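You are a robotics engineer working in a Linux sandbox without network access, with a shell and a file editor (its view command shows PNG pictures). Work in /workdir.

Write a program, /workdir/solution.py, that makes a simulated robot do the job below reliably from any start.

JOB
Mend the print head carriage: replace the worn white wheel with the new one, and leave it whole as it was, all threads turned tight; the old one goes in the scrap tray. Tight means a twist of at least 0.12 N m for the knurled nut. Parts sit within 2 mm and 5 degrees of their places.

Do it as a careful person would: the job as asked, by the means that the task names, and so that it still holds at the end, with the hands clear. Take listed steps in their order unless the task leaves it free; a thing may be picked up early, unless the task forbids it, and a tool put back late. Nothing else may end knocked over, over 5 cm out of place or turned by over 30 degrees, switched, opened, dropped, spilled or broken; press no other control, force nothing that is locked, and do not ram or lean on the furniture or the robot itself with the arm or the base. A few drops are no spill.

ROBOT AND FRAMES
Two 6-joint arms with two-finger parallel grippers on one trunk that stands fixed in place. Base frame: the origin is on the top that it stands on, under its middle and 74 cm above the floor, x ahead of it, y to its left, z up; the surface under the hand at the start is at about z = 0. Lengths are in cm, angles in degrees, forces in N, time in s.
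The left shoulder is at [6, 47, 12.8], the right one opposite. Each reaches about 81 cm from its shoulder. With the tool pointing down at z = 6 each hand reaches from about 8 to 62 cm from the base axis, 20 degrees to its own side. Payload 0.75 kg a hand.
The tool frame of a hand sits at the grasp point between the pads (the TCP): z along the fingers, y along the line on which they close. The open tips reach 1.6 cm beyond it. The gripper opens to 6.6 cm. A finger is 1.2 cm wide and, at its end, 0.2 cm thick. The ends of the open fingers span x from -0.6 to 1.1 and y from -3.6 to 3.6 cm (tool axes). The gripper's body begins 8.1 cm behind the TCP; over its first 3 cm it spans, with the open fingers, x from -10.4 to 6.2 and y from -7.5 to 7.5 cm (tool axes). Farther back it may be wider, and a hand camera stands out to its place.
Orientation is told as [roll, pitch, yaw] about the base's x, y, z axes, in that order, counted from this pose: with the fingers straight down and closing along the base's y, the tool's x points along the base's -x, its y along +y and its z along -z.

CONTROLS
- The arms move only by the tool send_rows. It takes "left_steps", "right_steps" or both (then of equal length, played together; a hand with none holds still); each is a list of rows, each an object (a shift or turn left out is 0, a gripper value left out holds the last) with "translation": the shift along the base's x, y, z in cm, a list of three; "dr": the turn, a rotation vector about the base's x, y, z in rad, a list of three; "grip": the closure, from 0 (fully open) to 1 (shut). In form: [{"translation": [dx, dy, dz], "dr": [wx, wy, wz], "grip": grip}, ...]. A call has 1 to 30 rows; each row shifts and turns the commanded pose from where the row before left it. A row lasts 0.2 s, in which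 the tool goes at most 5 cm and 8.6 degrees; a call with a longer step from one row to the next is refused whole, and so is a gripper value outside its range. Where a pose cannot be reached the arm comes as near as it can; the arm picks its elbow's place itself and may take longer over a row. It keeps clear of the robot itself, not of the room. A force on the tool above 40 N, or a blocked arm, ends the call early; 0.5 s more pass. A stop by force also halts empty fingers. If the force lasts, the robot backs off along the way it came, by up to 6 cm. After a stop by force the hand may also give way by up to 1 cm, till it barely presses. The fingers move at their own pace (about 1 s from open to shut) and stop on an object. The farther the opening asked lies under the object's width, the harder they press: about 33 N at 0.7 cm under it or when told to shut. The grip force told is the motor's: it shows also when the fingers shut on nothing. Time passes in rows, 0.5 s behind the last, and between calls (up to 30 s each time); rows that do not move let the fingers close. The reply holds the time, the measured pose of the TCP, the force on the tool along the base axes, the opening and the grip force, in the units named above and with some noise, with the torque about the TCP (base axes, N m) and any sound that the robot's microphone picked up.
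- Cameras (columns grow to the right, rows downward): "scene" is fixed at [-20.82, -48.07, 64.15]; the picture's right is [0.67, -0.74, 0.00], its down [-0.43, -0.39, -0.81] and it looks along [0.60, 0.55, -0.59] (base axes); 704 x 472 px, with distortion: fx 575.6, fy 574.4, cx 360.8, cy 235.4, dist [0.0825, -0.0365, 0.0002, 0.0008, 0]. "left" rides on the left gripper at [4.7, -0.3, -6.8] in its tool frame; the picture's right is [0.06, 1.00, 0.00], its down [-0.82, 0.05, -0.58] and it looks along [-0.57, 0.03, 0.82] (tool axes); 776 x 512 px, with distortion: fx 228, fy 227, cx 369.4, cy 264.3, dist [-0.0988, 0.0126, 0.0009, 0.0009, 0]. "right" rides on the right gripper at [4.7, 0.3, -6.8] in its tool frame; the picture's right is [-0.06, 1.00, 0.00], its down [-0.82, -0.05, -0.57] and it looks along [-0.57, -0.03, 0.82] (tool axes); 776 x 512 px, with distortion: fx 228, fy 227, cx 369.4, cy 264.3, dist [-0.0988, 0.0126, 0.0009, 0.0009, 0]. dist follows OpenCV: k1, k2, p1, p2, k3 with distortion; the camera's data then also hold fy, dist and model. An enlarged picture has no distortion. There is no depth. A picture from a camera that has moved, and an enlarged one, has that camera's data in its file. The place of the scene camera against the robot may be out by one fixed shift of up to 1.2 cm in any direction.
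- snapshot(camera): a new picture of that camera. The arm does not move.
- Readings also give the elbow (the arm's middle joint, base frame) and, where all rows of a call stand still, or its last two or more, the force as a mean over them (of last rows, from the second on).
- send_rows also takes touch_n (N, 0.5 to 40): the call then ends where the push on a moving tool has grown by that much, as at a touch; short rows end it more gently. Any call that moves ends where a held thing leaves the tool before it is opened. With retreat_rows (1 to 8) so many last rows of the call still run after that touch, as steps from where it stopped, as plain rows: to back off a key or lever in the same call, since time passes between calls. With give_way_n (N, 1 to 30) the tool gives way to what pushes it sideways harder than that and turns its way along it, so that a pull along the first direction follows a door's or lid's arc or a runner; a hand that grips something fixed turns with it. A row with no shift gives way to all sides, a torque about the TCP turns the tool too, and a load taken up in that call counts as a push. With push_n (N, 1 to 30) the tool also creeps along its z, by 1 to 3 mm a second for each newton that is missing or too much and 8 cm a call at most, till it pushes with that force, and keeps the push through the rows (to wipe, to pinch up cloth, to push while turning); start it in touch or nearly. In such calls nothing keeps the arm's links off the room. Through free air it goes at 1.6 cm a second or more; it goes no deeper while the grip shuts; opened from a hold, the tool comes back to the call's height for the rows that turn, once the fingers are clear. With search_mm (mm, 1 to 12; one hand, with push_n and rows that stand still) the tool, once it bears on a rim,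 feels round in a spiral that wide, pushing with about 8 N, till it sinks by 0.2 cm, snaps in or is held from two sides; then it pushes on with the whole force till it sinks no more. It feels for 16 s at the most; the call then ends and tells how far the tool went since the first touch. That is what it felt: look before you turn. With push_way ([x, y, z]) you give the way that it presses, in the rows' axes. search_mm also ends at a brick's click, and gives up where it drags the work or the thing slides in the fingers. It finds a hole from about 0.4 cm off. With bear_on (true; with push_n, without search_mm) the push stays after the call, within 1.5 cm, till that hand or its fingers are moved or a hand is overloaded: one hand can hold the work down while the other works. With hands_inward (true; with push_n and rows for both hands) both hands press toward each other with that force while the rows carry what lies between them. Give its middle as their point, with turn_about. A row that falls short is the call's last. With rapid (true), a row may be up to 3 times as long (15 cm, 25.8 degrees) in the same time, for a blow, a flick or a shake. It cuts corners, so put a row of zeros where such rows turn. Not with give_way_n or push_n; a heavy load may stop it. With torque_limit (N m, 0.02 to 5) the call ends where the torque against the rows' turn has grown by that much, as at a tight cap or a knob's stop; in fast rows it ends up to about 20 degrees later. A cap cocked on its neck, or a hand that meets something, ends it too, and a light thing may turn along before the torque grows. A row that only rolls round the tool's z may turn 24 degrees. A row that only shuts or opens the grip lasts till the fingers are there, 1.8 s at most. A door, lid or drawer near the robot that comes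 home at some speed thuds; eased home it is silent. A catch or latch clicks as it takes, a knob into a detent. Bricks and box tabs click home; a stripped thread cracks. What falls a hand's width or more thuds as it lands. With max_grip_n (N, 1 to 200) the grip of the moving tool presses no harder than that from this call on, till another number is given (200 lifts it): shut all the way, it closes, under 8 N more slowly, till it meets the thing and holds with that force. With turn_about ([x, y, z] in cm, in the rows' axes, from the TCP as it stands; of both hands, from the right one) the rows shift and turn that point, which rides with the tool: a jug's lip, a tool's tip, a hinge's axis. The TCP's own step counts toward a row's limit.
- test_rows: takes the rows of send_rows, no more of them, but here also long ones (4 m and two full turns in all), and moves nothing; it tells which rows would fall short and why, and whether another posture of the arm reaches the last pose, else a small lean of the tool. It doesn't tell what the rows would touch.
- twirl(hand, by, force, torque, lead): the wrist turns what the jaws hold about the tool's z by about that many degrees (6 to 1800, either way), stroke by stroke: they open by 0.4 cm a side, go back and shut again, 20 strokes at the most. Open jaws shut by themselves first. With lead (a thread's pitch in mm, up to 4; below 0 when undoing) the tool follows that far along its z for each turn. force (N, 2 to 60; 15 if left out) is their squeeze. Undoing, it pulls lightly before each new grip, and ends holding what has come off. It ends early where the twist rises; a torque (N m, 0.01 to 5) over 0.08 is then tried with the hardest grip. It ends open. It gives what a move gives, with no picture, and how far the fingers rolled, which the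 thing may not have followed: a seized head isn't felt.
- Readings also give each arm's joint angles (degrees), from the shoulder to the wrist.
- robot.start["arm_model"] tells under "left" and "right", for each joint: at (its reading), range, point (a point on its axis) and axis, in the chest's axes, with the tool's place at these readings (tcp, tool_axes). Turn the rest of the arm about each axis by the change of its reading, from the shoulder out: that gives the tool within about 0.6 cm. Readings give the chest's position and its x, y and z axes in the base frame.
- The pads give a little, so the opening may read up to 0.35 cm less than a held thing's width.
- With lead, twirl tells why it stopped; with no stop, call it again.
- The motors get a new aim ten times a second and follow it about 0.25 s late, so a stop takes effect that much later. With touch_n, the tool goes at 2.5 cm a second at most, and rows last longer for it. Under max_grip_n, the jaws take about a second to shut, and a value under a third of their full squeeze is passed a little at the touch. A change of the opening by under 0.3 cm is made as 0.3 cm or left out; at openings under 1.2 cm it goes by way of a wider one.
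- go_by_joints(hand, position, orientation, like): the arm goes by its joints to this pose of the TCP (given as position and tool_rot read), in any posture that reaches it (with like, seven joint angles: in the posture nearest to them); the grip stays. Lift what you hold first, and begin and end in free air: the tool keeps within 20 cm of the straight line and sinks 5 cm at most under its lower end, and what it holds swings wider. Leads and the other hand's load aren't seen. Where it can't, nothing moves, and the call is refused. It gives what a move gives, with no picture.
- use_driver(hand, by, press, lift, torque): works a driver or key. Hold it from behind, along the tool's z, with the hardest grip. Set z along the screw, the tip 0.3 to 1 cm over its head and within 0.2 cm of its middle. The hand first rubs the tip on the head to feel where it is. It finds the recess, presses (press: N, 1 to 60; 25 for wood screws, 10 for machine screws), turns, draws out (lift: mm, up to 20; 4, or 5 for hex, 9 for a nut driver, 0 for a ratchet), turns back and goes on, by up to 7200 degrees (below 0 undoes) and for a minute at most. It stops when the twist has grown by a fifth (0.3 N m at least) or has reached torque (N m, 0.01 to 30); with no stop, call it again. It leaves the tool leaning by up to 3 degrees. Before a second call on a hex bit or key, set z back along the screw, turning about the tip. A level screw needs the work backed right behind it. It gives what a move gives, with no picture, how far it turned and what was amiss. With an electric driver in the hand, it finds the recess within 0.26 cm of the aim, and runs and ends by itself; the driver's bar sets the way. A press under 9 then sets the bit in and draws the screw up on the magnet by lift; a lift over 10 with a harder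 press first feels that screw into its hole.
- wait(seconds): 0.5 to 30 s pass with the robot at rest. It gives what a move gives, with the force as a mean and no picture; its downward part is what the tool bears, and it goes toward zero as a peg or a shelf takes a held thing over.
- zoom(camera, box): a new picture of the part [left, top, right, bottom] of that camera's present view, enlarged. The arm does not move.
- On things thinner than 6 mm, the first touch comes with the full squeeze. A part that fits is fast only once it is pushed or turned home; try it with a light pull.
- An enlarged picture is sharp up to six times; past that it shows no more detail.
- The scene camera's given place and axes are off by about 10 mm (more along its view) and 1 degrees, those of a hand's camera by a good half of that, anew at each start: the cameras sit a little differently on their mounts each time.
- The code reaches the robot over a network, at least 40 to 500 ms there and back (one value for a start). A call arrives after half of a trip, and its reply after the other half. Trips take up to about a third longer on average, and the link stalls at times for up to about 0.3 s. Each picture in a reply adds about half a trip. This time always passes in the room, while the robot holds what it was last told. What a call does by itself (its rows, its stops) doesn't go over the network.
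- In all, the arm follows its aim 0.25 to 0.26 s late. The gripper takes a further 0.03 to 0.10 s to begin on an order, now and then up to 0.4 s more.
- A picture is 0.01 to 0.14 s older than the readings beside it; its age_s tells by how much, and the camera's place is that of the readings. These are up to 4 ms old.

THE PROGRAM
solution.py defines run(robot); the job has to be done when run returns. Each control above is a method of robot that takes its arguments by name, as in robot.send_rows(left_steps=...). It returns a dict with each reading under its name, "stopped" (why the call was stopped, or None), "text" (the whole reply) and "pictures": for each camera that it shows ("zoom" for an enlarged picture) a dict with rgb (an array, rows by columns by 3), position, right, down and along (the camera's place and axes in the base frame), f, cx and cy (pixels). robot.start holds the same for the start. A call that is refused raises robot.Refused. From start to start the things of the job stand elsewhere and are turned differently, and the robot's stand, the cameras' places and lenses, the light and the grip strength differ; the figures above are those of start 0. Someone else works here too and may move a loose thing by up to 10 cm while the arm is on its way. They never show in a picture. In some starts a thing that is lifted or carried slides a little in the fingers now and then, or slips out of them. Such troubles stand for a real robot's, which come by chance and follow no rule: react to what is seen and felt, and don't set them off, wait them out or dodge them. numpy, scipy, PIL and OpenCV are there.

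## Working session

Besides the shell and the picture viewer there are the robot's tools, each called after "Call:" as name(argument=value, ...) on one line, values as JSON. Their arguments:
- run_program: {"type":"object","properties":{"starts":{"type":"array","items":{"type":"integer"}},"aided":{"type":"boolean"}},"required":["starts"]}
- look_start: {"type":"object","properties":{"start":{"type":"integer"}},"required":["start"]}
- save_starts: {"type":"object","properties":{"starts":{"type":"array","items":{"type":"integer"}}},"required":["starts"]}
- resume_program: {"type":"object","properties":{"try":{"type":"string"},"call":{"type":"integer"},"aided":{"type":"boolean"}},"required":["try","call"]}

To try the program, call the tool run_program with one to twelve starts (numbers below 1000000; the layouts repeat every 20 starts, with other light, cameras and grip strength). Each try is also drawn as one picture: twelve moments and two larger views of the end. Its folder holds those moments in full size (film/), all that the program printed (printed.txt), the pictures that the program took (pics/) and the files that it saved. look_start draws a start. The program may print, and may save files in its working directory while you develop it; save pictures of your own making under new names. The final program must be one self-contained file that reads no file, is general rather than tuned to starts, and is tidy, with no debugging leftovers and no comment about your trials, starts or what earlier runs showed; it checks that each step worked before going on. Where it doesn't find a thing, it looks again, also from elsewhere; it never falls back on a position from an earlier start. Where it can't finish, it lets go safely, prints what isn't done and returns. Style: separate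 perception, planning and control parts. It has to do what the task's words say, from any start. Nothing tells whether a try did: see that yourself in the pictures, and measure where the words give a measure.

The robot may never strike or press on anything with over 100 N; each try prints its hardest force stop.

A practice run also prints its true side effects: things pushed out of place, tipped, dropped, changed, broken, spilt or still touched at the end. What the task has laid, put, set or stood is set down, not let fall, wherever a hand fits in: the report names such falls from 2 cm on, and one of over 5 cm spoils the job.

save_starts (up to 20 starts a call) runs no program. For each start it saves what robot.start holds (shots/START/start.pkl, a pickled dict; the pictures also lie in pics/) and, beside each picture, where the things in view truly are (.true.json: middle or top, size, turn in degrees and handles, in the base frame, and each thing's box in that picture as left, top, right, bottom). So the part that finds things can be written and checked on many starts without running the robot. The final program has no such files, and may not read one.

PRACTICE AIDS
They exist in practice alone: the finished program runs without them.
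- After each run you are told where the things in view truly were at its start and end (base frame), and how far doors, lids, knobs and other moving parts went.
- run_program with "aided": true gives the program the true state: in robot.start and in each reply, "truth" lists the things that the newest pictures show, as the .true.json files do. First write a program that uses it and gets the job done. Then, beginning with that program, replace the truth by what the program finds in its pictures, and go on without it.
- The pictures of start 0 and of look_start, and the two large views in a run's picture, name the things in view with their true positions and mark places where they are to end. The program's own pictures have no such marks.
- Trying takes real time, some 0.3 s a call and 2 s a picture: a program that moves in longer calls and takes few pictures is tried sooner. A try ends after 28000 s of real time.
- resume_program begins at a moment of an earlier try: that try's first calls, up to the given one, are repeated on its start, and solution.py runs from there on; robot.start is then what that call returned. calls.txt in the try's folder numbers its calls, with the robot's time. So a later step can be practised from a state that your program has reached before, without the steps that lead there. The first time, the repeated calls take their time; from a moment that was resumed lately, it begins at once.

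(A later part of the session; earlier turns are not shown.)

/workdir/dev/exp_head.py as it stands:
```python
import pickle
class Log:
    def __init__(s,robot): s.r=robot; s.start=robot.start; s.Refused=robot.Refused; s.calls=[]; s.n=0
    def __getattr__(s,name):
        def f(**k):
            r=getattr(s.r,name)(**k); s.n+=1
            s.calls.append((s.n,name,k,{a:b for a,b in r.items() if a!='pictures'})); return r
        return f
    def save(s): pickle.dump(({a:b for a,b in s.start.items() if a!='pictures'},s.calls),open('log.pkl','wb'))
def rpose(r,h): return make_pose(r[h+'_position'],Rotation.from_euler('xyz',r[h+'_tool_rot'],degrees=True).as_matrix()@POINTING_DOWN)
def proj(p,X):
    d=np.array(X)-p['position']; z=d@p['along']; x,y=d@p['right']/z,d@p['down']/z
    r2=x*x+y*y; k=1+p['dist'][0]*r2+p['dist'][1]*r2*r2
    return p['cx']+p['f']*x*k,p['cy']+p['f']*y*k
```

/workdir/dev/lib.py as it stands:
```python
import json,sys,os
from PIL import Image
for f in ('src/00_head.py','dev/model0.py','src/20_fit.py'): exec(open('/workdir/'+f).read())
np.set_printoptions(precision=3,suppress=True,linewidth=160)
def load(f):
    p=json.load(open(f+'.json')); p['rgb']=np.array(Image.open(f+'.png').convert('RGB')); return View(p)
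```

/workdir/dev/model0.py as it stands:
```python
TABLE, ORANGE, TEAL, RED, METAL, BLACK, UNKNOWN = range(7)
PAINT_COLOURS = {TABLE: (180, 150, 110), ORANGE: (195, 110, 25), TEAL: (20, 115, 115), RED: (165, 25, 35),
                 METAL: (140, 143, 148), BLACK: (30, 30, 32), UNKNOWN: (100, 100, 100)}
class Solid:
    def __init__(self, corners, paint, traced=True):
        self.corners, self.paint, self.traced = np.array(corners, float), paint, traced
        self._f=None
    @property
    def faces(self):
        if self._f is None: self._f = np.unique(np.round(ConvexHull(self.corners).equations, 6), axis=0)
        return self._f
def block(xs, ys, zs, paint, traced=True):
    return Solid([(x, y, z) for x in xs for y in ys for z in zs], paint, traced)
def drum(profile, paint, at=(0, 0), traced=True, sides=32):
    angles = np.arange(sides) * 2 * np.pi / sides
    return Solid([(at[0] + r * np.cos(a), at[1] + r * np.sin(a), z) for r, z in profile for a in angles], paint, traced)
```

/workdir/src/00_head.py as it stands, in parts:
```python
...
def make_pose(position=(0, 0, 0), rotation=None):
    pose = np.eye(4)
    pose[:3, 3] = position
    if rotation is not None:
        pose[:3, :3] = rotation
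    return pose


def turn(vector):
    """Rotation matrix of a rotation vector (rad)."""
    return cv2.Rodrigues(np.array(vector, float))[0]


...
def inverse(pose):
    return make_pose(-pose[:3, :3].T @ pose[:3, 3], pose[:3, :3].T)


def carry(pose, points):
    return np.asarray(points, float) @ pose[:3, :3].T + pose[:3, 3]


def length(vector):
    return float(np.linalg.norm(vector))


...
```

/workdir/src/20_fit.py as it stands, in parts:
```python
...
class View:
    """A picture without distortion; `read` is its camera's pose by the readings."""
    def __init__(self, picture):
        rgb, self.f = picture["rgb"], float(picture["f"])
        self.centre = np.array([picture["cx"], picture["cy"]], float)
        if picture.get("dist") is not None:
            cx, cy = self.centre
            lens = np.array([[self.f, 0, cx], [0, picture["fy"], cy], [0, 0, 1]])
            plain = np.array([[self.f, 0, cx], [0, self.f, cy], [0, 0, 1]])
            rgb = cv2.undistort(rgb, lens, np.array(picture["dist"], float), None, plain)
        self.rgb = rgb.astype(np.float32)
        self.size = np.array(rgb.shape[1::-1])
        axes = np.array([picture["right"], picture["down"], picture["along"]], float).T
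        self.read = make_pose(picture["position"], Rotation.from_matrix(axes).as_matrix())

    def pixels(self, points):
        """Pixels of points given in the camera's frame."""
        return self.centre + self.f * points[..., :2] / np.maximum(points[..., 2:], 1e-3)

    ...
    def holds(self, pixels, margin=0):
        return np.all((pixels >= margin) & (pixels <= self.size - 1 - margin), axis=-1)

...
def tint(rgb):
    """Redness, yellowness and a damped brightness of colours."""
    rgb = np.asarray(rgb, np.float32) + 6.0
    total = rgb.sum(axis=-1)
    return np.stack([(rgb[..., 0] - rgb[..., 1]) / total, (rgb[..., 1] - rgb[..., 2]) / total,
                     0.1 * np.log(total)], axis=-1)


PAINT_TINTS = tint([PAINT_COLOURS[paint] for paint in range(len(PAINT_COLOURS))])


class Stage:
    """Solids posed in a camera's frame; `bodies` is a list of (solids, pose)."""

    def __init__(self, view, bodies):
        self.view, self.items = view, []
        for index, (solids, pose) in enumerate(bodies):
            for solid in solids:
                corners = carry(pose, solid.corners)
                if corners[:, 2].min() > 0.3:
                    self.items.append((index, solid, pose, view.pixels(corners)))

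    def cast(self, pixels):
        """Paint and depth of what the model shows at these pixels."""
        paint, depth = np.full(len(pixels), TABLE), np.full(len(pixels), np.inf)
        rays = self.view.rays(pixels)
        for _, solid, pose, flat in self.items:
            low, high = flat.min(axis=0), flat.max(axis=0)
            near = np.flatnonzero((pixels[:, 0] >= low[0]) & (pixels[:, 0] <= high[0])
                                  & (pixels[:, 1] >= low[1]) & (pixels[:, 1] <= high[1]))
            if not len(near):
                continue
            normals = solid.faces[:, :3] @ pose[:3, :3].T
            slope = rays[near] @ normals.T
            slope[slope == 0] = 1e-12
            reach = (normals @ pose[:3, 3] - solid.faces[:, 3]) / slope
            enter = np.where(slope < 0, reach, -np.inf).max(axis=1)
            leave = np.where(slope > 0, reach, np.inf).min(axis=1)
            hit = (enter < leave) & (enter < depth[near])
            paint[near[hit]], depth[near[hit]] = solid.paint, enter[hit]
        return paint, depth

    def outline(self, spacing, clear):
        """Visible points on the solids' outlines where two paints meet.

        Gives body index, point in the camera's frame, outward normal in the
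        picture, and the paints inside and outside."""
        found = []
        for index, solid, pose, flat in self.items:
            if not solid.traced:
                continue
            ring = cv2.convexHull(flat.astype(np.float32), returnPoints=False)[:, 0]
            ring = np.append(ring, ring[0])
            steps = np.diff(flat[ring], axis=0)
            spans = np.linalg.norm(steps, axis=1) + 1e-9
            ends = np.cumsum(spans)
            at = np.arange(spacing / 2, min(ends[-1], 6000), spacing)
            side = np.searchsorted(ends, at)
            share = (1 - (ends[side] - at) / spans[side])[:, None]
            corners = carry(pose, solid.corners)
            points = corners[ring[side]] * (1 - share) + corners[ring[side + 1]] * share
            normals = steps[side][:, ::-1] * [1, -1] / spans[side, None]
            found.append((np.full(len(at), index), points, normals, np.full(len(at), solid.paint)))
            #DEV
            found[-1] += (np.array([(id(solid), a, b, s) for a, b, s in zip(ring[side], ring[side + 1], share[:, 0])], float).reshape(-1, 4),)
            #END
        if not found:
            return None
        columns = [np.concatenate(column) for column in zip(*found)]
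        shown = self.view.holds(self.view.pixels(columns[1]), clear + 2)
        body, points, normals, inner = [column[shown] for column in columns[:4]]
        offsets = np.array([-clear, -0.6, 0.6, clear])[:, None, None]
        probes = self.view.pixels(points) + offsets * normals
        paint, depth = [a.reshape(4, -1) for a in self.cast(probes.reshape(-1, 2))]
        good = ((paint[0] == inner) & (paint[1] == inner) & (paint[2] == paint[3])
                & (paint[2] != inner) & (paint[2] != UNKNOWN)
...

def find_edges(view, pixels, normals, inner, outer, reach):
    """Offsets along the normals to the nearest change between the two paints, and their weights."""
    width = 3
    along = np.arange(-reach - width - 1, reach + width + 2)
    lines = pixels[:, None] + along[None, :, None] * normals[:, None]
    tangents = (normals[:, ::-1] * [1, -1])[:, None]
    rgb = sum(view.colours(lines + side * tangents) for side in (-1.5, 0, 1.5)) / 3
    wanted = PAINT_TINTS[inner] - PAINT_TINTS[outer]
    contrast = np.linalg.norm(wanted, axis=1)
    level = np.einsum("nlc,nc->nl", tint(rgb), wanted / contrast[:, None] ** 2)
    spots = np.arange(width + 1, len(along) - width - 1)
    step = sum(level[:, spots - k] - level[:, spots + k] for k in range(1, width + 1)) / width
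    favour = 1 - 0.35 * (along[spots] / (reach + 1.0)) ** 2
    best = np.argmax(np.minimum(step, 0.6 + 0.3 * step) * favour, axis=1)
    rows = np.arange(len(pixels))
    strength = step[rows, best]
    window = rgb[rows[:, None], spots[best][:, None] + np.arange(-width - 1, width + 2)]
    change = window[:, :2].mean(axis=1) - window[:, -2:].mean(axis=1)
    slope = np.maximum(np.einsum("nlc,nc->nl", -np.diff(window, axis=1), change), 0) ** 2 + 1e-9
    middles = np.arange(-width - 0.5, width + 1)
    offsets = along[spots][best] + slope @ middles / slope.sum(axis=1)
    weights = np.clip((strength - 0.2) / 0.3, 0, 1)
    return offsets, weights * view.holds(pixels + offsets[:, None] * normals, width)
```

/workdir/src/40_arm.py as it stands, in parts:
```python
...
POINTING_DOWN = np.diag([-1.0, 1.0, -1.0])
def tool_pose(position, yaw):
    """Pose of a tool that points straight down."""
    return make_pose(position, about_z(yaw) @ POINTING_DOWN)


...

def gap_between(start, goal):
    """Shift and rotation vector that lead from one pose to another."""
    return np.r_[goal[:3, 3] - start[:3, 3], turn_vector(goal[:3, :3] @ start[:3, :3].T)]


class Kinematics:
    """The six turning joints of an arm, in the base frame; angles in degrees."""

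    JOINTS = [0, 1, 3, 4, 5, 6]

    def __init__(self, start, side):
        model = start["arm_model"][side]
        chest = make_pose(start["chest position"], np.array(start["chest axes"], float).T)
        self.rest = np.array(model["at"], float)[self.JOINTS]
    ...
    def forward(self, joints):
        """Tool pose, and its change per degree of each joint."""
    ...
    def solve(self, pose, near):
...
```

```bash
cd /workdir; cat >> dev/an4.py <<'E'
print('----')
for l,t,d in zip(L,Tq,DQ): print(l.round(2),t.round(2),d.round(1))
E
python3 dev/an4.py 2>&1 | sed -n '/----/,$p' | cut -c1-200
```

```text
----
[-0.13  0.08  0.44 -0.02 -0.38 -0.03] [ 0.28 -0.26 -2.28  0.2  -1.17  0.08] [ 0. -0.  0.  0.  0.  0.]
[-0.09  1.   -1.65  0.48  0.52 -0.02] [-0.28  1.19  3.28 -0.11  1.96 -0.1 ] [ 30.7  35.3 -27.6  -0.5  -7.4  30.7]
[ 0.76  1.02 -1.63 -1.01  0.3   0.2 ] [-0.31  0.51  2.52 -0.1   1.83  0.07] [  0.4   6.8  -3.3   1.5  -3.3 -68.6]
[ 0.71 -0.41  0.63 -1.22 -2.12  0.35] [-0.29  1.09  3.38 -0.14  2.23  0.07] [  0.1   1.4  -2.3   0.2   2.4 -70.1]
[ 0.19 -1.19  1.79  0.27 -3.2  -0.59] [-0.08  0.54  1.44  0.09  0.99  0.1 ] [  0.5   0.8  -1.1  -1.5   1.  -69.1]
[ 0.19 -1.33  1.38 -1.21 -2.28  0.83] [ 0.17 -0.7  -2.48  0.01 -1.68 -0.08] [ 0.   0.2  0.4  1.5 -0.9 68.6]
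[ 0.21 -0.66 -0.73 -1.1   0.18  0.66] [ 0.53  0.   -3.4   0.3  -2.77 -0.08] [-0.  -0.7  2.1 -0.1 -2.4 70.2]
[ 0.17 -0.36 -1.09  0.31  0.6   0.04] [-0.31 -0.78 -3.75 -0.25 -2.64 -0.1 ] [ 0.  -0.3  0.4 -1.4 -0.5 70.6]
[-0.28 -0.22  0.02  1.22 -1.39 -0.1 ] [-0.3   0.53  1.79 -0.2   1.29 -0.07] [ 0.5 -0.1 -1.1 -0.9  1.9 70.1]
[-0.28 -0.31 -0.78  0.68  0.38 -0.76] [-0.07 -0.78 -2.99 -0.06 -2.07  0.07] [ -0.    0.1   0.8   0.6  -1.7 -69.3]
[ 0.03 -0.15 -1.05 -0.91  0.    0.15] [-0.45  1.05  1.72 -0.18  0.81  0.06] [ -0.3  -0.1   0.2   1.5   0.4 -70.9]
[-0.01  0.12 -0.95 -0.89 -0.17  0.2 ] [0.16 1.42 2.81 0.02 1.56 0.08] [-0.5  0.1 -0.7 -0.   0.4 -0.6]
[ 0.05  0.59 -1.03 -0.99 -0.17  0.26] [0.59 0.75 3.03 0.23 2.17 0.08] [-0.6 -0.1 -0.6  0.1  0.3 -0.6]
[ 0.74  0.06 -0.17 -0.9  -0.31  0.75] [-0.23 -0.64 -1.54 -0.19 -0.88 -0.12] [ 0.1 -0.   0.1 -0.1 -0.2  0.3]
[ 0.72 -0.51 -0.25 -0.9  -0.24  0.84] [-0.12 -0.9  -3.24 -0.11 -2.21 -0.07] [ 0.9 -0.   1.1  0.  -0.5  0.8]
[ 0.16 -0.13 -0.86 -0.9  -0.01  0.28] [ 0.37  1.    0.14  0.19 -0.44  0.12] [ 0. -0. -0.  0.  0.  0.]
[ 0.11 -0.89  0.01 -0.99 -0.53  0.34] [ 0.02  0.26 -3.05  0.04 -2.56  0.07] [-0.3 -0.9  1.8  0.1 -0.5 -0.4]
[ 0.72  0.67 -1.05 -0.9  -0.23  0.72] [-0.71  0.99  3.48 -0.37  2.39 -0.12] [ 0.   1.7 -4.4 -0.1  1.8  0.3]
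[ 0.44 -0.75 -0.39 -1.   -0.26  0.46] [-0.12 -0.63 -3.63  0.01 -2.63  0.04] [-0.  -0.3  2.1  0.1 -1.1 -0.1]
[ 0.44 -0.74 -1.21 -0.99  0.04  0.42] [-0.18  1.79  1.03 -0.1  -0.13  0.03] [ 0.  -0.3 -1.5 -0.   2.4  0. ]
[ 0.43 -0.37 -0.57 -1.   -0.06  0.46] [-0.45 -0.42 -2.91 -0.19 -2.15 -0.05] [ 0.  -0.   1.7  0.  -2.6 -0. ]
[-0.45 -0.28 -0.05  0.14  0.06  0.02] [ 0.63 -0.38 -2.94  0.37 -1.88 -0.04] [ -5.4 -23.   25.6  -1.1  -3.3  63.8]
[-0.22  0.82  0.19  0.25 -0.8  -0.61] [-0.06 -0.2  -2.39 -0.09 -1.29 -0.07] [  2.8 -22.3  33.   -0.1 -11.2   3.7]
[-0.25  0.84  0.13  0.25 -0.76 -0.65] [-0.39 -0.2  -2.12 -0.34 -1.11 -0.08] [ 0.  -0.   0.1 -0.  -0.   0. ]
[-0.24  0.9   0.04  0.21 -0.63 -0.42] [-0.05  0.08 -1.75 -0.03 -1.08  0.05] [-0.  -0.1  0.1  0.  -0.1 -0.2]
[-0.36  0.87  0.04  0.59 -0.68 -0.78] [-0.12 -0.09 -1.52 -0.14 -0.99 -0.07] [ 0.1  0.  -0.  -0.4  0.   0.4]
[-0.4   0.89  0.01  0.55 -0.57 -0.8 ] [-0.5  -0.17 -1.91 -0.5  -1.02 -0.09] [ 0.  -0.   0.   0.  -0.1  0. ]
[-0.37  0.94 -0.06  0.79 -0.57 -0.96] [-0.24 -0.03  0.24 -0.23  0.12 -0.07] [-0.  -0.1  0.1 -0.2 -0.   0.2]
[-0.04  0.83 -0.81 -0.3   0.08 -0.06] [0.23 0.63 2.6  0.16 1.08 0.11] [-29.1   1.2 -25.6   1.1  24.7 -29.7]
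```

```bash
cd /workdir; cat > dev/an4.py <<'E'
exec(open('dev/lib.py').read()); exec(open('src/40_arm.py').read()); exec(open('dev/exp_head.py').read())
for s in(1,5,9):
  st,calls=pickle.load(open(f'runs/004_start{s}/log.pkl','rb'))
  for h in('right','left'):
    K=Kinematics(st,h); cmd=rpose(st,h); cmd[:3,:3]=POINTING_DOWN; L=[];Tq=[];DQ=[];prev=None
    for n,name,k,r in calls:
        if name!='send_rows' or h+'_steps' not in k: continue
        for row in k[h+'_steps']:
            cmd=make_pose(cmd[:3,3]+row.get('translation',[0,0,0]),turn(row.get('dr',[0,0,0]))@cmd[:3,:3])
        q0=np.array(r[h+'_joint angles'])[K.JOINTS]; q=K.solve(rpose(r,h),q0); qc=K.solve(cmd,q0)
        J=K.forward(q)[1]*57.3; J[:3]/=100
        L.append(qc-q); Tq.append(J.T@np.r_[r[h+'_ft_force'],r[h+'_moment']]); DQ.append(q-prev if prev is not None else q*0); prev=q
    L,Tq,DQ=map(np.array,(L,Tq,DQ)); print(s,h)
    fit=[np.polyfit(Tq[:,j],L[:,j],1) for j in range(6)]
    print('  deg/Nm',np.array([f[0] for f in fit]),'zero at',np.array([f[1] for f in fit]),'\n  res deg',np.array([np.std(L[:,j]-np.polyval(fit[j],Tq[:,j])) for j in range(6)]))
    for sg in(1,-1): print('  lag',sg,' '.join('%5.2f(%.2f)'%(np.mean(L[sg*DQ[:,j]>.3,j]),np.std(L[sg*DQ[:,j]>.3,j])) if (sg*DQ[:,j]>.3).any() else '-' for j in range(6)))
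for l,t,d in list(zip(L,Tq,DQ))[1:22]: print(l.round(2),t.round(2),d.round(1))
E
python3 dev/an4.py 2>&1 | cut -c1-200
```

```text
1 right
  deg/Nm [-0.339  0.1   -0.085  0.045 -0.025 -2.705] zero at [ 0.029 -0.696  0.562 -0.001 -1.283  0.36 ] 
  res deg [0.195 0.471 0.276 0.112 0.231 0.144]
  lag 1  0.31(0.07) -0.41(0.10)  0.77(0.19)  0.02(0.15) -1.29(0.28)  0.63(0.10)
  lag -1 -0.17(0.08) -1.21(0.50)  0.32(0.32) -0.01(0.10) -1.28(0.22)  0.09(0.17)
1 left
  deg/Nm [-0.154  0.127 -0.161 -0.187  0.042 -2.407] zero at [ 0.063 -0.769  0.634 -0.033 -1.42   0.342] 
  res deg [0.205 0.539 0.296 0.097 0.278 0.137]
  lag 1  0.20(0.12) -0.18(0.14)  0.98(0.29) -0.06(0.04) -1.29(0.25)  0.59(0.19)
  lag -1 -0.19(0.12) -1.22(0.43)  0.20(0.25)  0.05(0.13) -1.45(0.30)  0.06(0.10)
5 right
  deg/Nm [-0.432  0.142 -0.127  0.248  0.03  -3.324] zero at [ 0.102 -0.712  0.711 -0.094 -1.473  0.383] 
  res deg [0.181 0.501 0.288 0.093 0.271 0.167]
  lag 1  0.27(0.18) -0.27(0.13)  1.10(0.19) -0.09(0.13) -1.29(0.20)  0.79(0.23)
  lag -1 -0.11(0.04) -1.20(0.55)  0.22(0.27) -0.12(0.09) -1.50(0.19)  0.06(0.13)
5 left
  deg/Nm [-0.644  0.083 -0.112 -0.199  0.008 -3.382] zero at [ 0.002 -0.812  0.897 -0.075 -1.645  0.413] 
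  res deg [0.275 0.678 0.249 0.144 0.239 0.169]
  lag 1  0.21(0.17) -0.36(0.14)  1.19(0.27) -0.11(0.10) -1.65(0.22)  0.70(0.15)
  lag -1 -0.26(0.13) -1.34(0.66)  0.63(0.22)  0.07(0.14) -1.56(0.25)  0.08(0.16)
9 right
  deg/Nm [-0.642  0.066 -0.128 -0.131  0.006 -3.131] zero at [ 0.124 -0.615  0.933 -0.047 -1.779  0.497] 
  res deg [0.252 0.542 0.252 0.141 0.204 0.196]
  lag 1  0.42(0.13) -0.25(0.24)  1.31(0.30)  0.08(0.14) -1.78(0.19)  0.81(0.19)
  lag -1 -0.25(0.08) -1.18(0.59)  0.53(0.25)  0.01(0.14) -1.75(0.27)  0.03(0.13)
9 left
  deg/Nm [-0.455  0.232 -0.142 -0.155  0.039 -1.983] zero at [-0.034 -0.536  0.314 -0.026 -1.367  0.12 ] 
  res deg [0.191 0.559 0.272 0.136 0.241 0.229]
  lag 1  0.23(0.12)  0.08(0.20)  0.64(0.24) -0.01(0.13) -1.28(0.13)  0.38(0.24)
  lag -1 -0.31(0.06) -1.05(0.51) -0.11(0.23)  0.00(0.13) -1.31(0.27) -0.10(0.12)
[ 0.09  0.16 -0.35  0.07 -1.07  0.4 ] [-0.28  1.19  3.28 -0.11  1.96 -0.1 ] [ 30.7  35.3 -27.6  -0.5  -7.4  30.7]
[ 0.39  0.42 -0.63 -0.09 -0.89 -0.09] [-0.31  0.51  2.52 -0.1   1.83  0.07] [  0.4   6.8  -3.3   1.5  -3.3 -68.6]
[ 0.28  0.03 -0.1  -0.16 -1.26  0.01] [-0.29  1.09  3.38 -0.14  2.23  0.07] [  0.1   1.4  -2.3   0.2   2.4 -70.1]
[ 0.26 -0.26  0.27  0.1  -1.42 -0.3 ] [-0.08  0.54  1.44  0.09  0.99  0.1 ] [  0.5   0.8  -1.1  -1.5   1.  -69.1]
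[-0.24 -0.89  0.66 -0.15 -1.42  0.49] [ 0.17 -0.7  -2.48  0.01 -1.68 -0.08] [ 0.   0.2  0.4  1.5 -0.9 68.6]
[-0.16 -1.27  0.27 -0.18 -1.01  0.37] [ 0.53  0.   -3.4   0.3  -2.77 -0.08] [-0.  -0.7  2.1 -0.1 -2.4 70.2]
[ 0.35 -1.2   0.31 -0.14 -1.07  0.49] [-0.31 -0.78 -3.75 -0.25 -2.64 -0.1 ] [ 0.  -0.3  0.4 -1.4 -0.5 70.6]
[ 0.21 -0.19 -0.02  0.   -1.33  0.74] [-0.3   0.53  1.79 -0.2   1.29 -0.07] [ 0.5 -0.1 -1.1 -0.9  1.9 70.1]
[-0.1  -1.16  0.62  0.23 -1.29 -0.31] [-0.07 -0.78 -2.99 -0.06 -2.07  0.07] [ -0.    0.1   0.8   0.6  -1.7 -69.3]
[-0.34 -0.76 -0.05  0.01 -1.19 -0.14] [-0.45  1.05  1.72 -0.18  0.81  0.06] [ -0.3  -0.1   0.2   1.5   0.4 -70.9]
[-0.38 -0.49  0.05  0.03 -1.36 -0.09] [0.16 1.42 2.81 0.02 1.56 0.08] [-0.5  0.1 -0.7 -0.   0.4 -0.6]
[-0.33 -0.02 -0.03 -0.06 -1.35 -0.02] [0.59 0.75 3.03 0.23 2.17 0.08] [-0.6 -0.1 -0.6  0.1  0.3 -0.6]
[ 0.37 -0.54  0.84  0.02 -1.5   0.47] [-0.23 -0.64 -1.54 -0.19 -0.88 -0.12] [ 0.1 -0.   0.1 -0.1 -0.2  0.3]
[ 0.36 -1.12  0.76  0.   -1.44  0.55] [-0.12 -0.9  -3.24 -0.11 -2.21 -0.07] [ 0.9 -0.   1.1  0.  -0.5  0.8]
[-0.21 -0.73  0.14  0.01 -1.21 -0.01] [ 0.37  1.    0.14  0.19 -0.44  0.12] [ 0. -0. -0.  0.  0.  0.]
[-0.27 -1.48  0.97 -0.07 -1.69  0.04] [ 0.02  0.26 -3.05  0.04 -2.56  0.07] [-0.3 -0.9  1.8  0.1 -0.5 -0.4]
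[ 0.36  0.04  0.01  0.01 -1.46  0.46] [-0.71  0.99  3.48 -0.37  2.39 -0.12] [ 0.   1.7 -4.4 -0.1  1.8  0.3]
[ 0.07 -1.36  0.61 -0.08 -1.45  0.18] [-0.12 -0.63 -3.63  0.01 -2.63  0.04] [-0.  -0.3  2.1  0.1 -1.1 -0.1]
[ 0.07 -1.36 -0.18 -0.08 -1.16  0.18] [-0.18  1.79  1.03 -0.1  -0.13  0.03] [ 0.  -0.3 -1.5 -0.   2.4  0. ]
[ 0.06 -0.98  0.43 -0.09 -1.25  0.17] [-0.45 -0.42 -2.91 -0.19 -2.15 -0.05] [ 0.  -0.   1.7  0.  -2.6 -0. ]
[-0.29 -1.03  0.92 -0.18 -1.32  0.45] [ 0.63 -0.38 -2.94  0.37 -1.88 -0.04] [ -5.4 -23.   25.6  -1.1  -3.3  63.8]
```

```bash
cd /workdir; cat > dev/exp2.py <<'E'
def run(robot):
    robot=Log(robot)
    try: main(robot)
    finally: robot.save()
def main(robot):
    h='right'; K=Kinematics(robot.start,h); st={'cmd':rpose(robot.start,h)}; st['cmd'][:3,:3]=POINTING_DOWN
    def go(T,extra=[]):
        g=gap_between(st['cmd'],T)
        n=int(max(1,np.ceil(length(g[:3])/2.5),np.ceil(np.degrees(length(g[3:]))/8)))
        r=robot.send_rows(**{h+'_steps':[{'translation':list(g[:3]/n),'dr':list(g[3:]/n)}]*n+extra}); st['cmd']=T; return r
    robot.send_rows(left_steps=[{'translation':[0,3,0]}]*6)
    r=go(tool_pose([18,-12,15],30)); r=go(tool_pose([14,0,10],30))
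    q=K.solve(st['cmd'],np.array(r[h+'_joint angles'])[K.JOINTS]); rec=[]
    for j,step in((0,.07),(1,.2),(2,.12),(3,.1),(4,.1)):
        for s in [1]*9+[-1]*18+[1]*9:
            q[j]+=s*step; r=go(K.forward(q)[0]); m=K.solve(rpose(r,h),q); rec.append((j,q.copy(),m,r[h+'_ft_force'],r[h+'_moment']))
    pickle.dump(rec,open('rec.pkl','wb'))
E
cat src/00_head.py dev/model0.py src/20_fit.py src/40_arm.py dev/exp_head.py dev/exp2.py > solution.py
```

```text
(no output)
```

Call:
run_program(starts=[9])

```text
start 9: the program ran to its end; ended at 182 s after 183 calls; force stops 0; side effects: none; picture: runs/005_start9/film.png
truly, at the start (base frame, cm): wheel middle [21.3, -15.1, 0.5], turned 164.0 degrees; wheel middle [27.0, 2.6, 6.0], turned -90.0 degrees; wheel middle [27.0, -2.6, 6.0], turned -90.0 degrees; wheel brace middle [24.0, 0.0, 7.4], turned -90.0 degrees; knurled nut middle [21.0, 0.0, 9.1], turned -90.0 degrees; knurled nut middle [27.0, 2.6, 9.1], turned -90.0 degrees; knurled nut middle [27.0, -2.6, 9.1], turned -90.0 degrees; worn white wheel middle [21.0, 0.0, 6.0], turned -90.0 degrees; scrap top [26.4, 12.4, 0.4], turned 173.0 degrees; spare print head middle [24.0, 0.0, 5.3], turned -90.0 degrees; scrap tray middle [26.4, 12.4, 1.1], turned 173.0 degrees; carriage leaflet middle [52.8, -0.9, 13.3], turned -93.0 degrees; motor pinion middle [29.0, -37.0, 0.7], turned -90.0 degrees; belt pulley middle [36.5, -37.5, 0.7], turned -90.0 degrees; double gear middle [21.0, -36.0, 1.2], turned -90.0 degrees; output gear middle [30.0, -45.0, 2.0], turned -90.0 degrees
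truly, at the end (base frame, cm): wheel middle [21.3, -15.1, 0.5], turned 164.0 degrees; wheel middle [27.0, 2.6, 6.0], turned -90.0 degrees; wheel middle [27.0, -2.6, 6.0], turned -90.0 degrees; wheel brace middle [24.0, 0.0, 7.4], turned -90.0 degrees; knurled nut middle [21.0, 0.0, 9.1], turned -90.0 degrees; knurled nut middle [27.0, 2.6, 9.1], turned -90.0 degrees; knurled nut middle [27.0, -2.6, 9.1], turned -90.0 degrees; worn white wheel middle [21.0, 0.0, 6.0], turned -90.0 degrees; scrap top [26.4, 12.4, 0.4], turned 173.0 degrees; spare print head middle [24.0, 0.0, 5.3], turned -90.0 degrees; scrap tray middle [26.4, 12.4, 1.1], turned 173.0 degrees; double gear middle [21.0, -36.0, 1.2], turned -90.0 degrees; carriage leaflet middle [52.8, -0.9, 13.3], turned -93.0 degrees; motor pinion middle [29.0, -37.0, 0.7], turned -90.0 degrees
```

```bash
cd /workdir; cat > dev/plot.py <<'E'
import cv2,numpy as np
COL=[(0,0,220),(0,160,0),(220,0,0),(0,160,200),(200,0,200),(160,160,0),(0,0,0),(128,128,128)]
def plot(series,w=700,h=300,title='',lim=None):
    im=np.full((h,w,3),255,np.uint8); a=np.concatenate([np.ravel(s) for s in series]); lo,hi=lim or (np.nanmin(a),np.nanmax(a)); hi+=1e-9
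    step=10**np.floor(np.log10((hi-lo)/2)); step*=(1 if (hi-lo)/step<12 else 2)
    Y=lambda v:(h-10-(np.array(v)-lo)/(hi-lo)*(h-30))
    for t in np.arange(np.ceil(lo/step),hi/step)*step:
        cv2.line(im,(35,int(Y(t))),(w,int(Y(t))),(225,225,225)); cv2.putText(im,'%g'%round(t,4),(0,int(Y(t))+4),0,.35,(0,0,0))
    for s,c in zip(series,COL):
        P=np.c_[np.linspace(40,w-5,len(s)),Y(s)].astype(np.int32); cv2.polylines(im,[P],False,c,1,cv2.LINE_AA)
        for p in P: cv2.circle(im,tuple(map(int,p)),2,c,-1)
    cv2.putText(im,title,(40,12),0,.45,(0,0,0)); return im
E
python3 - <<'E'
exec(open('dev/plot.py').read()); import pickle
rec=pickle.load(open('runs/005_start9/rec.pkl','rb')); ims=[]
for j in range(5):
    R=[r for r in rec if r[0]==j]; c=np.array([r[1] for r in R]); m=np.array([r[2] for r in R])
    ims.append(plot(list((m-m[0]).T)+[c[:,j]-c[0,j]],title=f'joint {j}: red0 green1 blue2 yellow3 magenta4 cyan5, black cmd'))
ims.append(ims[0]*0)
cv2.imwrite('view/m.png',np.vstack([np.hstack(ims[i:i+2]) for i in(0,2,4)]))
E
```

```text
(no output)
```

View /workdir/view/m.png

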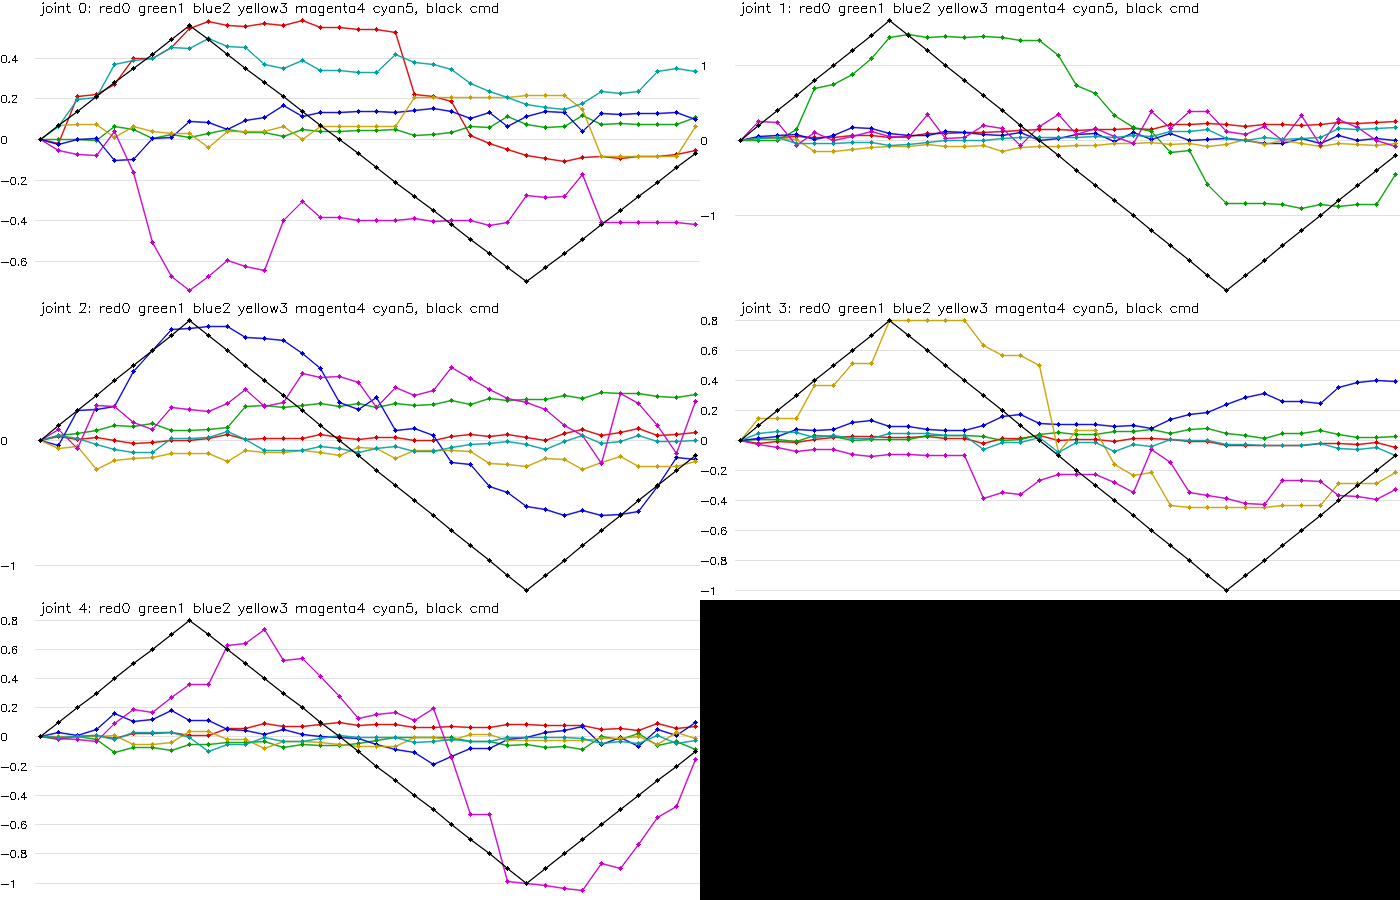

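```bash
cd /workdir; cat > src/10_model.py <<'E'

# ----------------------------------------------------------------------------
# Shapes of the things of the job
# ----------------------------------------------------------------------------

TABLE, ORANGE, TEAL, RED, METAL, BLACK, UNKNOWN = range(7)
PAINT_COLOURS = {TABLE: (180, 150, 110), ORANGE: (195, 110, 25), TEAL: (20, 115, 115), RED: (165, 25, 35),
                 METAL: (140, 143, 148), BLACK: (30, 30, 32), UNKNOWN: (100, 100, 100)}


class Solid:
    """A convex piece of one paint. The outline of a traced one is used for fitting."""

    def __init__(self, corners, paint, traced=True):
        self.corners, self.paint, self.traced = np.array(corners, float), paint, traced
        self.faces = np.unique(np.round(ConvexHull(self.corners).equations, 6), axis=0)

    def placed(self, pose, **changes):
        twin = copy.copy(self)
        normals = self.faces[:, :3] @ pose[:3, :3].T
        twin.corners = carry(pose, self.corners)
        twin.faces = np.c_[normals, self.faces[:, 3] - normals @ pose[:3, 3]]
        vars(twin).update(changes)
        return twin


def placed(solids, pose, **changes):
    return [solid.placed(pose, **changes) for solid in solids]


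def corners_of(solids):
    return np.concatenate([solid.corners for solid in solids])


def block(xs, ys, zs, paint, traced=True):
    return Solid([(x, y, z) for x in xs for y in ys for z in zs], paint, traced)


def circle(radius, height, count=32, at=(0, 0)):
    angles = np.arange(count) * 2 * np.pi / count
    return np.c_[at[0] + radius * np.cos(angles), at[1] + radius * np.sin(angles), np.full(count, height)]


def drum(profile, paint, at=(0, 0), traced=True):
    """A round piece, given as (radius, height) pairs."""
    return Solid(np.concatenate([circle(r, z, at=at) for r, z in profile]), paint, traced)


# Each part's frame has its origin at the middle of its underside. The cradle and the
# carriage share an origin on the table; x runs from the single stud to the pair.
STUDS = np.array([(-3.0, 0.0), (3.0, -2.6), (3.0, 2.6)])
STUD_TOP, WHEEL_SEAT, BRACE_SEAT, NUT_SEAT = 9.5, 5.5, 6.52, 8.38
WHEEL_RADIUS, WHEEL_HEIGHT = 1.2, 1.02
NUT_RADIUS, NUT_HEIGHT, NUT_HEAD = 1.03, 1.42, 0.57
BRACE_HEIGHT, BRACE_BAR, BRACE_WIDTH = 1.85, 0.9, 1.58

CRADLE = [block((-5.8, 5.8), (-6.19, 6.19), (0, 0.43), ORANGE)] + [
    piece for a in (-1, 1) for b in (-1, 1) for piece in (
        block((a * 3.45, a * 5.01), (b * 3.03, b * 4.6), (0.43, 4.39), ORANGE),
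        block((a * 4.48, a * 5.01), (b * 3.03, b * 4.6), (4.39, 5.02), ORANGE),
        block((a * 3.45, a * 5.01), (b * 4.07, b * 4.6), (4.39, 5.02), ORANGE))]
CARRIAGE = [block((-4.35, 4.35), (-3.94, 3.94), (4.39, 4.76), METAL),
            block((-4.4, 3.0), (-2.3, 2.3), (1.1, 4.39), UNKNOWN, traced=False)] + [
    drum(profile, UNKNOWN, stud, traced=False) for stud in STUDS
    for profile in ([(0.47, 4.76), (0.47, WHEEL_SEAT)], [(0.26, WHEEL_SEAT), (0.26, STUD_TOP)])]
WHEEL_PROFILE = [(0.94, 0), (WHEEL_RADIUS, 0.24), (WHEEL_RADIUS, 0.77), (0.94, WHEEL_HEIGHT)]
WHEEL = [drum(WHEEL_PROFILE, BLACK)]
WORN_WHEEL = [drum(WHEEL_PROFILE, UNKNOWN, traced=False)]
NUT = [drum([(0.58, 0), (0.58, NUT_HEAD)], RED), drum([(NUT_RADIUS, NUT_HEAD), (NUT_RADIUS, NUT_HEIGHT)], RED)]
BRACE = [block((-2.4, 3.0), (-0.79, 0.79), (BRACE_BAR, 1.83), TEAL),
         block((2.21, 3.79), (-1.98, 1.98), (BRACE_BAR, 1.83), TEAL)] + [
    drum(profile, TEAL, stud) for stud in STUDS
    for profile in ([(0.51, 0), (0.51, 0.84)], [(0.905, 0.84), (0.905, BRACE_HEIGHT)])]

FINGER_REACH = 1.6
FINGER_END = [(x, y, FINGER_REACH) for x in (-0.17, 0.833) for y in (-0.007, 0.164)]
FINGER_MIDDLE = [(x, y, -1.5) for x in (-1.27, 1.423) for y in (0.301, 1.584)]
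FINGER_ROOT = [(x, y, -4.8) for x in (-2.5, 2.1) for y in (0.55, 4.5)]
FINGER = [Solid(FINGER_END + FINGER_MIDDLE, BLACK), Solid(FINGER_MIDDLE + FINGER_ROOT, BLACK, traced=False)]


def fingers(opening):
    """Both fingers in the tool's frame."""
    return [solid for side in (-1, 1)
            for solid in placed(FINGER, make_pose((0, side * opening / 2, 0), np.diag([1.0, side, 1.0])))]

E
sed -i '1i import copy\n' src/00_head.py
python3 - <<'E'
s=open('/workdir/src/20_fit.py').read()
a=s.index('class Stage:'); b=s.index('def find_edges')
new='''class Stage:
    """What a view would show of some solids, given in the camera's frame."""

    def __init__(self, view, solids):
        self.view = view
        self.items = [(solid, view.pixels(solid.corners)) for solid in solids if solid.corners[:, 2].min() > 0.1]

    def cast(self, pixels):
        """Paint and depth at these pixels."""
        paint, depth = np.full(len(pixels), TABLE), np.full(len(pixels), np.inf)
        rays = self.view.rays(pixels)
        for solid, flat in self.items:
            low, high = flat.min(axis=0), flat.max(axis=0)
            near = np.flatnonzero((pixels[:, 0] >= low[0]) & (pixels[:, 0] <= high[0])
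                                  & (pixels[:, 1] >= low[1]) & (pixels[:, 1] <= high[1]))
            if not len(near):
                continue
            slope = rays[near] @ solid.faces[:, :3].T
            slope[slope == 0] = 1e-12
            reach = -solid.faces[:, 3] / slope
            enter = np.where(slope < 0, reach, -np.inf).max(axis=1)
            leave = np.where(slope > 0, reach, np.inf).min(axis=1)
            hit = (enter < leave) & (enter < depth[near])
            paint[near[hit]], depth[near[hit]] = solid.paint, enter[hit]
        return paint, depth

    def outline(self, spacing, clear=2.5):
        """Visible points on the traced outlines where two paints meet.

        Gives the points, their outward normals in the picture, and the paints inside and outside."""
        found = [(np.zeros((0, 3)), np.zeros((0, 2)), np.zeros(0, int))]
        for solid, flat in self.items:
            if not solid.traced:
                continue
            ring = cv2.convexHull(flat.astype(np.float32), returnPoints=False)[:, 0]
            ring = np.append(ring, ring[0])
            steps = np.diff(flat[ring], axis=0)
            spans = np.linalg.norm(steps, axis=1) + 1e-9
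            ends = np.cumsum(spans)
            at = np.arange(spacing / 2, ends[-1], max(spacing, ends[-1] / 1500))
            side = np.searchsorted(ends, at)
            rest = ((ends[side] - at) / spans[side])[:, None]
            points = solid.corners[ring[side]] * rest + solid.corners[ring[side + 1]] * (1 - rest)
            normals = steps[side][:, ::-1] * [1, -1] / spans[side, None]
            found.append((points, normals, np.full(len(at), solid.paint)))
        columns = [np.concatenate(column) for column in zip(*found)]
        shown = self.view.holds(self.view.pixels(columns[0]), clear + 2)
        points, normals, inner = [column[shown] for column in columns]
        probes = self.view.pixels(points) + np.array([-clear, -0.6, 0.6, clear])[:, None, None] * normals
        paint, depth = [a.reshape(4, len(points)) for a in self.cast(probes.reshape(-1, 2))]
        good = ((paint[0] == inner) & (paint[1] == inner) & (paint[2] == paint[3])
                & (paint[2] != inner) & (paint[2] != UNKNOWN)
                & (np.abs(depth[1] - points[:, 2]) < 0.5) & (depth[2] > points[:, 2] - 0.1))
        return points[good], normals[good], inner[good], paint[2][good]


'''
s=s[:a]+new+s[b:]
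s+='''
Fit = collections.namedtuple("Fit", "pose spread share count")


def fit_pose(view, solids, pose, leeway, others=(), reaches=(12, 8, 5, 3), spacing=4.0):
    """Move a body, posed in the camera's frame, until its outline lies on the picture's edges.

    `leeway` is the expected error along and about the body's own axes (cm, degrees). The result
    holds the pose, its covariance, and the share and number of outline points that lie on an edge."""
    prior = np.diag(1 / (np.array(leeway, float) * [1, 1, 1, *np.radians([1, 1, 1])]) ** 2)
    hiding = placed(others, np.eye(4), traced=False)
    first, result = pose, Fit(pose, np.linalg.inv(prior), 0.0, 0)
    for reach in reaches:
        points, normals, inner, outer = Stage(view, placed(solids, pose) + hiding).outline(spacing)
        if len(points) < 8:
            return result._replace(share=0.0, count=0)
        offsets, weights = find_edges(view, view.pixels(points), normals, inner, outer, reach)
        pull = np.c_[normals, -(normals * points[:, :2]).sum(axis=1) / points[:, 2]] * view.f / points[:, 2:]
        pull = pull @ pose[:3, :3]
        slope = np.c_[pull, np.cross(carry(inverse(pose), points), pull)]
        back = gap_between(np.eye(4), inverse(pose) @ first)
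        step = np.zeros(6)
        for stage in range(8):
            misses = offsets - slope @ step
            trust = EDGE_TRUST * weights / (1 + (misses / max(0.7, 0.5 * reach * 0.7 ** stage)) ** 2)
            information = (slope.T * trust) @ slope + prior
            step = np.linalg.solve(information, (slope.T * trust) @ offsets + prior @ back)
        pose = pose @ make_pose(step[:3], turn(step[3:]))
        hits = (np.abs(offsets - slope @ step) < 1.5) & (weights > 0.3)
        result = Fit(pose, np.linalg.inv(information), float(hits.mean()), int(hits.sum()))
    #DEV
    view.marks.append((view.pixels(points), normals, offsets, hits))
    #END
    return result


def colour_classes(rgb):
    """Masks of the orange, teal and red pixels."""
    redness, yellowness, _ = np.moveaxis(tint(rgb), -1, 0)
    return {ORANGE: (yellowness > 0.17) & (redness > 0.15), TEAL: redness < -0.1,
            RED: (redness > 0.27) & (yellowness < 0.08)}


def centre_on_colours(view, solids, pose, others=(), reach=120):
    """Swing a body about the camera until its coloured areas cover those of the picture."""
    cell = 6
    grid = np.mgrid[0:view.size[1]:cell, 0:view.size[0]:cell][::-1].transpose(1, 2, 0).astype(float)
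    paint = Stage(view, placed(solids, pose) + list(others)).cast(grid.reshape(-1, 2))[0].reshape(grid.shape[:2])
    seen, pad = colour_classes(view.rgb[::cell, ::cell]), reach // cell
    wanted = np.dstack([(paint == key) * gain for key, gain in ((ORANGE, 1), (TEAL, 2), (RED, 1))])
    shown = np.pad(np.dstack([seen[key] for key in (ORANGE, TEAL, RED)]) - 0.2, ((pad, pad), (pad, pad), (0, 0)))
    match = cv2.matchTemplate(shown.astype(np.float32), wanted.astype(np.float32), cv2.TM_CCORR)
    _, best, _, where = cv2.minMaxLoc(match)
    middle = carry(pose, corners_of(solids).mean(axis=0))
    moved = view.rays(view.pixels(middle) + (np.array(where) - pad) * cell)
    swing = turn(np.cross(middle / length(middle), moved / length(moved)))
    return make_pose(rotation=swing) @ pose, best / max(wanted.sum(), 1)

'''
s=s.replace("PAINT_TINTS = tint([PAINT_COLOURS[paint] for paint in range(len(PAINT_COLOURS))])\n","PAINT_TINTS = tint([PAINT_COLOURS[paint] for paint in range(len(PAINT_COLOURS))])\nEDGE_TRUST = 0.1\n")
s=s.replace("        self.size = np.array(rgb.shape[1::-1])\n","        self.size = np.array(rgb.shape[1::-1])\n        #DEV\n        self.marks = []\n        #END\n")
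open('/workdir/src/20_fit.py','w').write(s)
s=open('/workdir/src/40_arm.py').read()
a=s.index('def gap_between'); b=s.index('class Kinematics')
g=s[a:b]; open('/workdir/src/40_arm.py','w').write(s[:a]+s[b:])
h=open('/workdir/src/00_head.py').read().replace('def length',g+'def length').replace('import copy\n','import collections\nimport copy\n')
open('/workdir/src/00_head.py','w').write(h)
E
cat > dev/lib.py <<'E'
import json,sys,os,pickle,glob
from PIL import Image
for f in sorted(glob.glob('/workdir/src/*.py')): exec(compile(open(f).read(),f,'exec'))
np.set_printoptions(precision=3,suppress=True,linewidth=160)
def load(f):
    p=json.load(open(f+'.json')); p['rgb']=np.array(Image.open(f+'.png').convert('RGB')); return View(p)
def rpose(r,h): return make_pose(r[h+'_position'],Rotation.from_euler('xyz',r[h+'_tool_rot'],degrees=True).as_matrix()@POINTING_DOWN)
def draw(v):
    im=np.ascontiguousarray(v.rgb.astype(np.uint8)[:,:,::-1])
    for px,n,off,hit in v.marks:
        for p,h in zip(px,hit): cv2.circle(im,tuple(np.round(p*16).astype(int)),12,(0,255,0) if h else (255,0,255),-1,cv2.LINE_AA,4)
    return im
E
cat > dev/t_he.py <<'E'
exec(open('dev/lib.py').read())
out=pickle.load(open('dev/an1.pkl','rb')); HE=pickle.load(open('dev/he.pkl','rb'))
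for k in HE:
    st,_=pickle.load(open(f'runs/004_start{k[0]}/log.pkl','rb')); R,C,Tt,q,f=out[k][3]; M=inverse(Tt)@R
    print(k)
    for n,w in out[k+('f',)][:3]:
        v=load(n); r=fit_pose(v,fingers(w),inverse(M),(.6,.6,.6,.6,.6,.6),reaches=(90,90,60,40,25,12,6,3,3))
        g=gap_between(np.eye(4),inverse(HE[k])) ; e=gap_between(np.eye(4),HE[k]@r.pose)
        print('   ',w,round(r.share,2),r.count,e[:3],np.degrees(e[3:]),np.sqrt(np.diag(r.spread))*[1,1,1,57,57,57])
E
python3 dev/t_he.py
```

```text
(1, 'right')
    6.6 0.78 184 [-0.061  0.003 -0.046] [-0.212  0.093 -0.3  ] [0.007 0.013 0.019 0.292 0.354 0.259]
    4.0 0.91 278 [-0.066  0.002 -0.044] [-0.266 -0.016 -0.462] [0.006 0.006 0.016 0.199 0.284 0.206]
    2.3 0.96 338 [-0.075  0.004 -0.032] [-0.241 -0.006 -0.589] [0.011 0.006 0.025 0.228 0.203 0.298]
(1, 'left')
    6.6 0.99 235 [0.015 0.013 0.123] [ 0.194  0.023 -1.329] [0.005 0.01  0.015 0.244 0.298 0.168]
    4.0 0.99 309 [0.011 0.013 0.132] [ 0.206 -0.07  -1.247] [0.005 0.006 0.015 0.186 0.23  0.166]
    2.3 0.99 369 [0.006 0.016 0.14 ] [ 0.252 -0.114 -1.106] [0.009 0.005 0.022 0.189 0.17  0.227]
(5, 'right')
    6.61 0.9 202 [0.001 0.043 0.67 ] [ 0.007  0.097 -1.337] [0.006 0.011 0.02  0.276 0.334 0.198]
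    3.99 0.99 290 [0.015 0.045 0.64 ] [-0.054 -0.07  -1.382] [0.006 0.006 0.019 0.2   0.248 0.162]
    2.32 0.79 287 [ 0.408  0.231 -0.497] [0.537 0.042 0.495] [0.007 0.004 0.023 0.172 0.251 0.202]
(5, 'left')
    6.61 0.64 139 [-0.456 -0.012 -2.262] [0.126 0.112 0.346] [0.007 0.018 0.026 0.301 0.354 0.339]
    3.99 0.54 146 [-0.295 -0.035 -2.795] [0.112 0.037 0.301] [0.008 0.012 0.02  0.296 0.434 0.363]
    2.32 0.37 116 [-0.021 -0.063 -3.64 ] [0.037 0.013 0.35 ] [0.014 0.011 0.021 0.384 0.563 0.401]
(9, 'right')
    6.6 0.77 179 [0.039 0.044 0.493] [-0.103 -0.057  3.16 ] [0.007 0.013 0.02  0.297 0.399 0.261]
    4.0 0.62 193 [ 0.525 -0.092 -0.52 ] [-0.055 -0.074  3.23 ] [0.006 0.015 0.039 0.277 0.348 0.552]
    2.29 0.74 273 [ 1.127  0.123 -2.101] [-0.227 -0.127  2.529] [0.008 0.007 0.018 0.267 0.275 0.297]
(9, 'left')
    6.6 0.92 221 [-0.002 -0.003  0.116] [ 0.195  0.202 -1.152] [0.005 0.01  0.015 0.242 0.31  0.19 ]
    4.0 0.47 140 [ 0.338 -0.252 -0.804] [ 1.066  0.588 -2.9  ] [0.01  0.013 0.024 0.416 0.452 0.317]
    2.29 0.54 191 [ 1.017 -0.104 -2.278] [ 0.071 -0.001 -1.513] [0.008 0.01  0.022 0.311 0.325 0.494]
```

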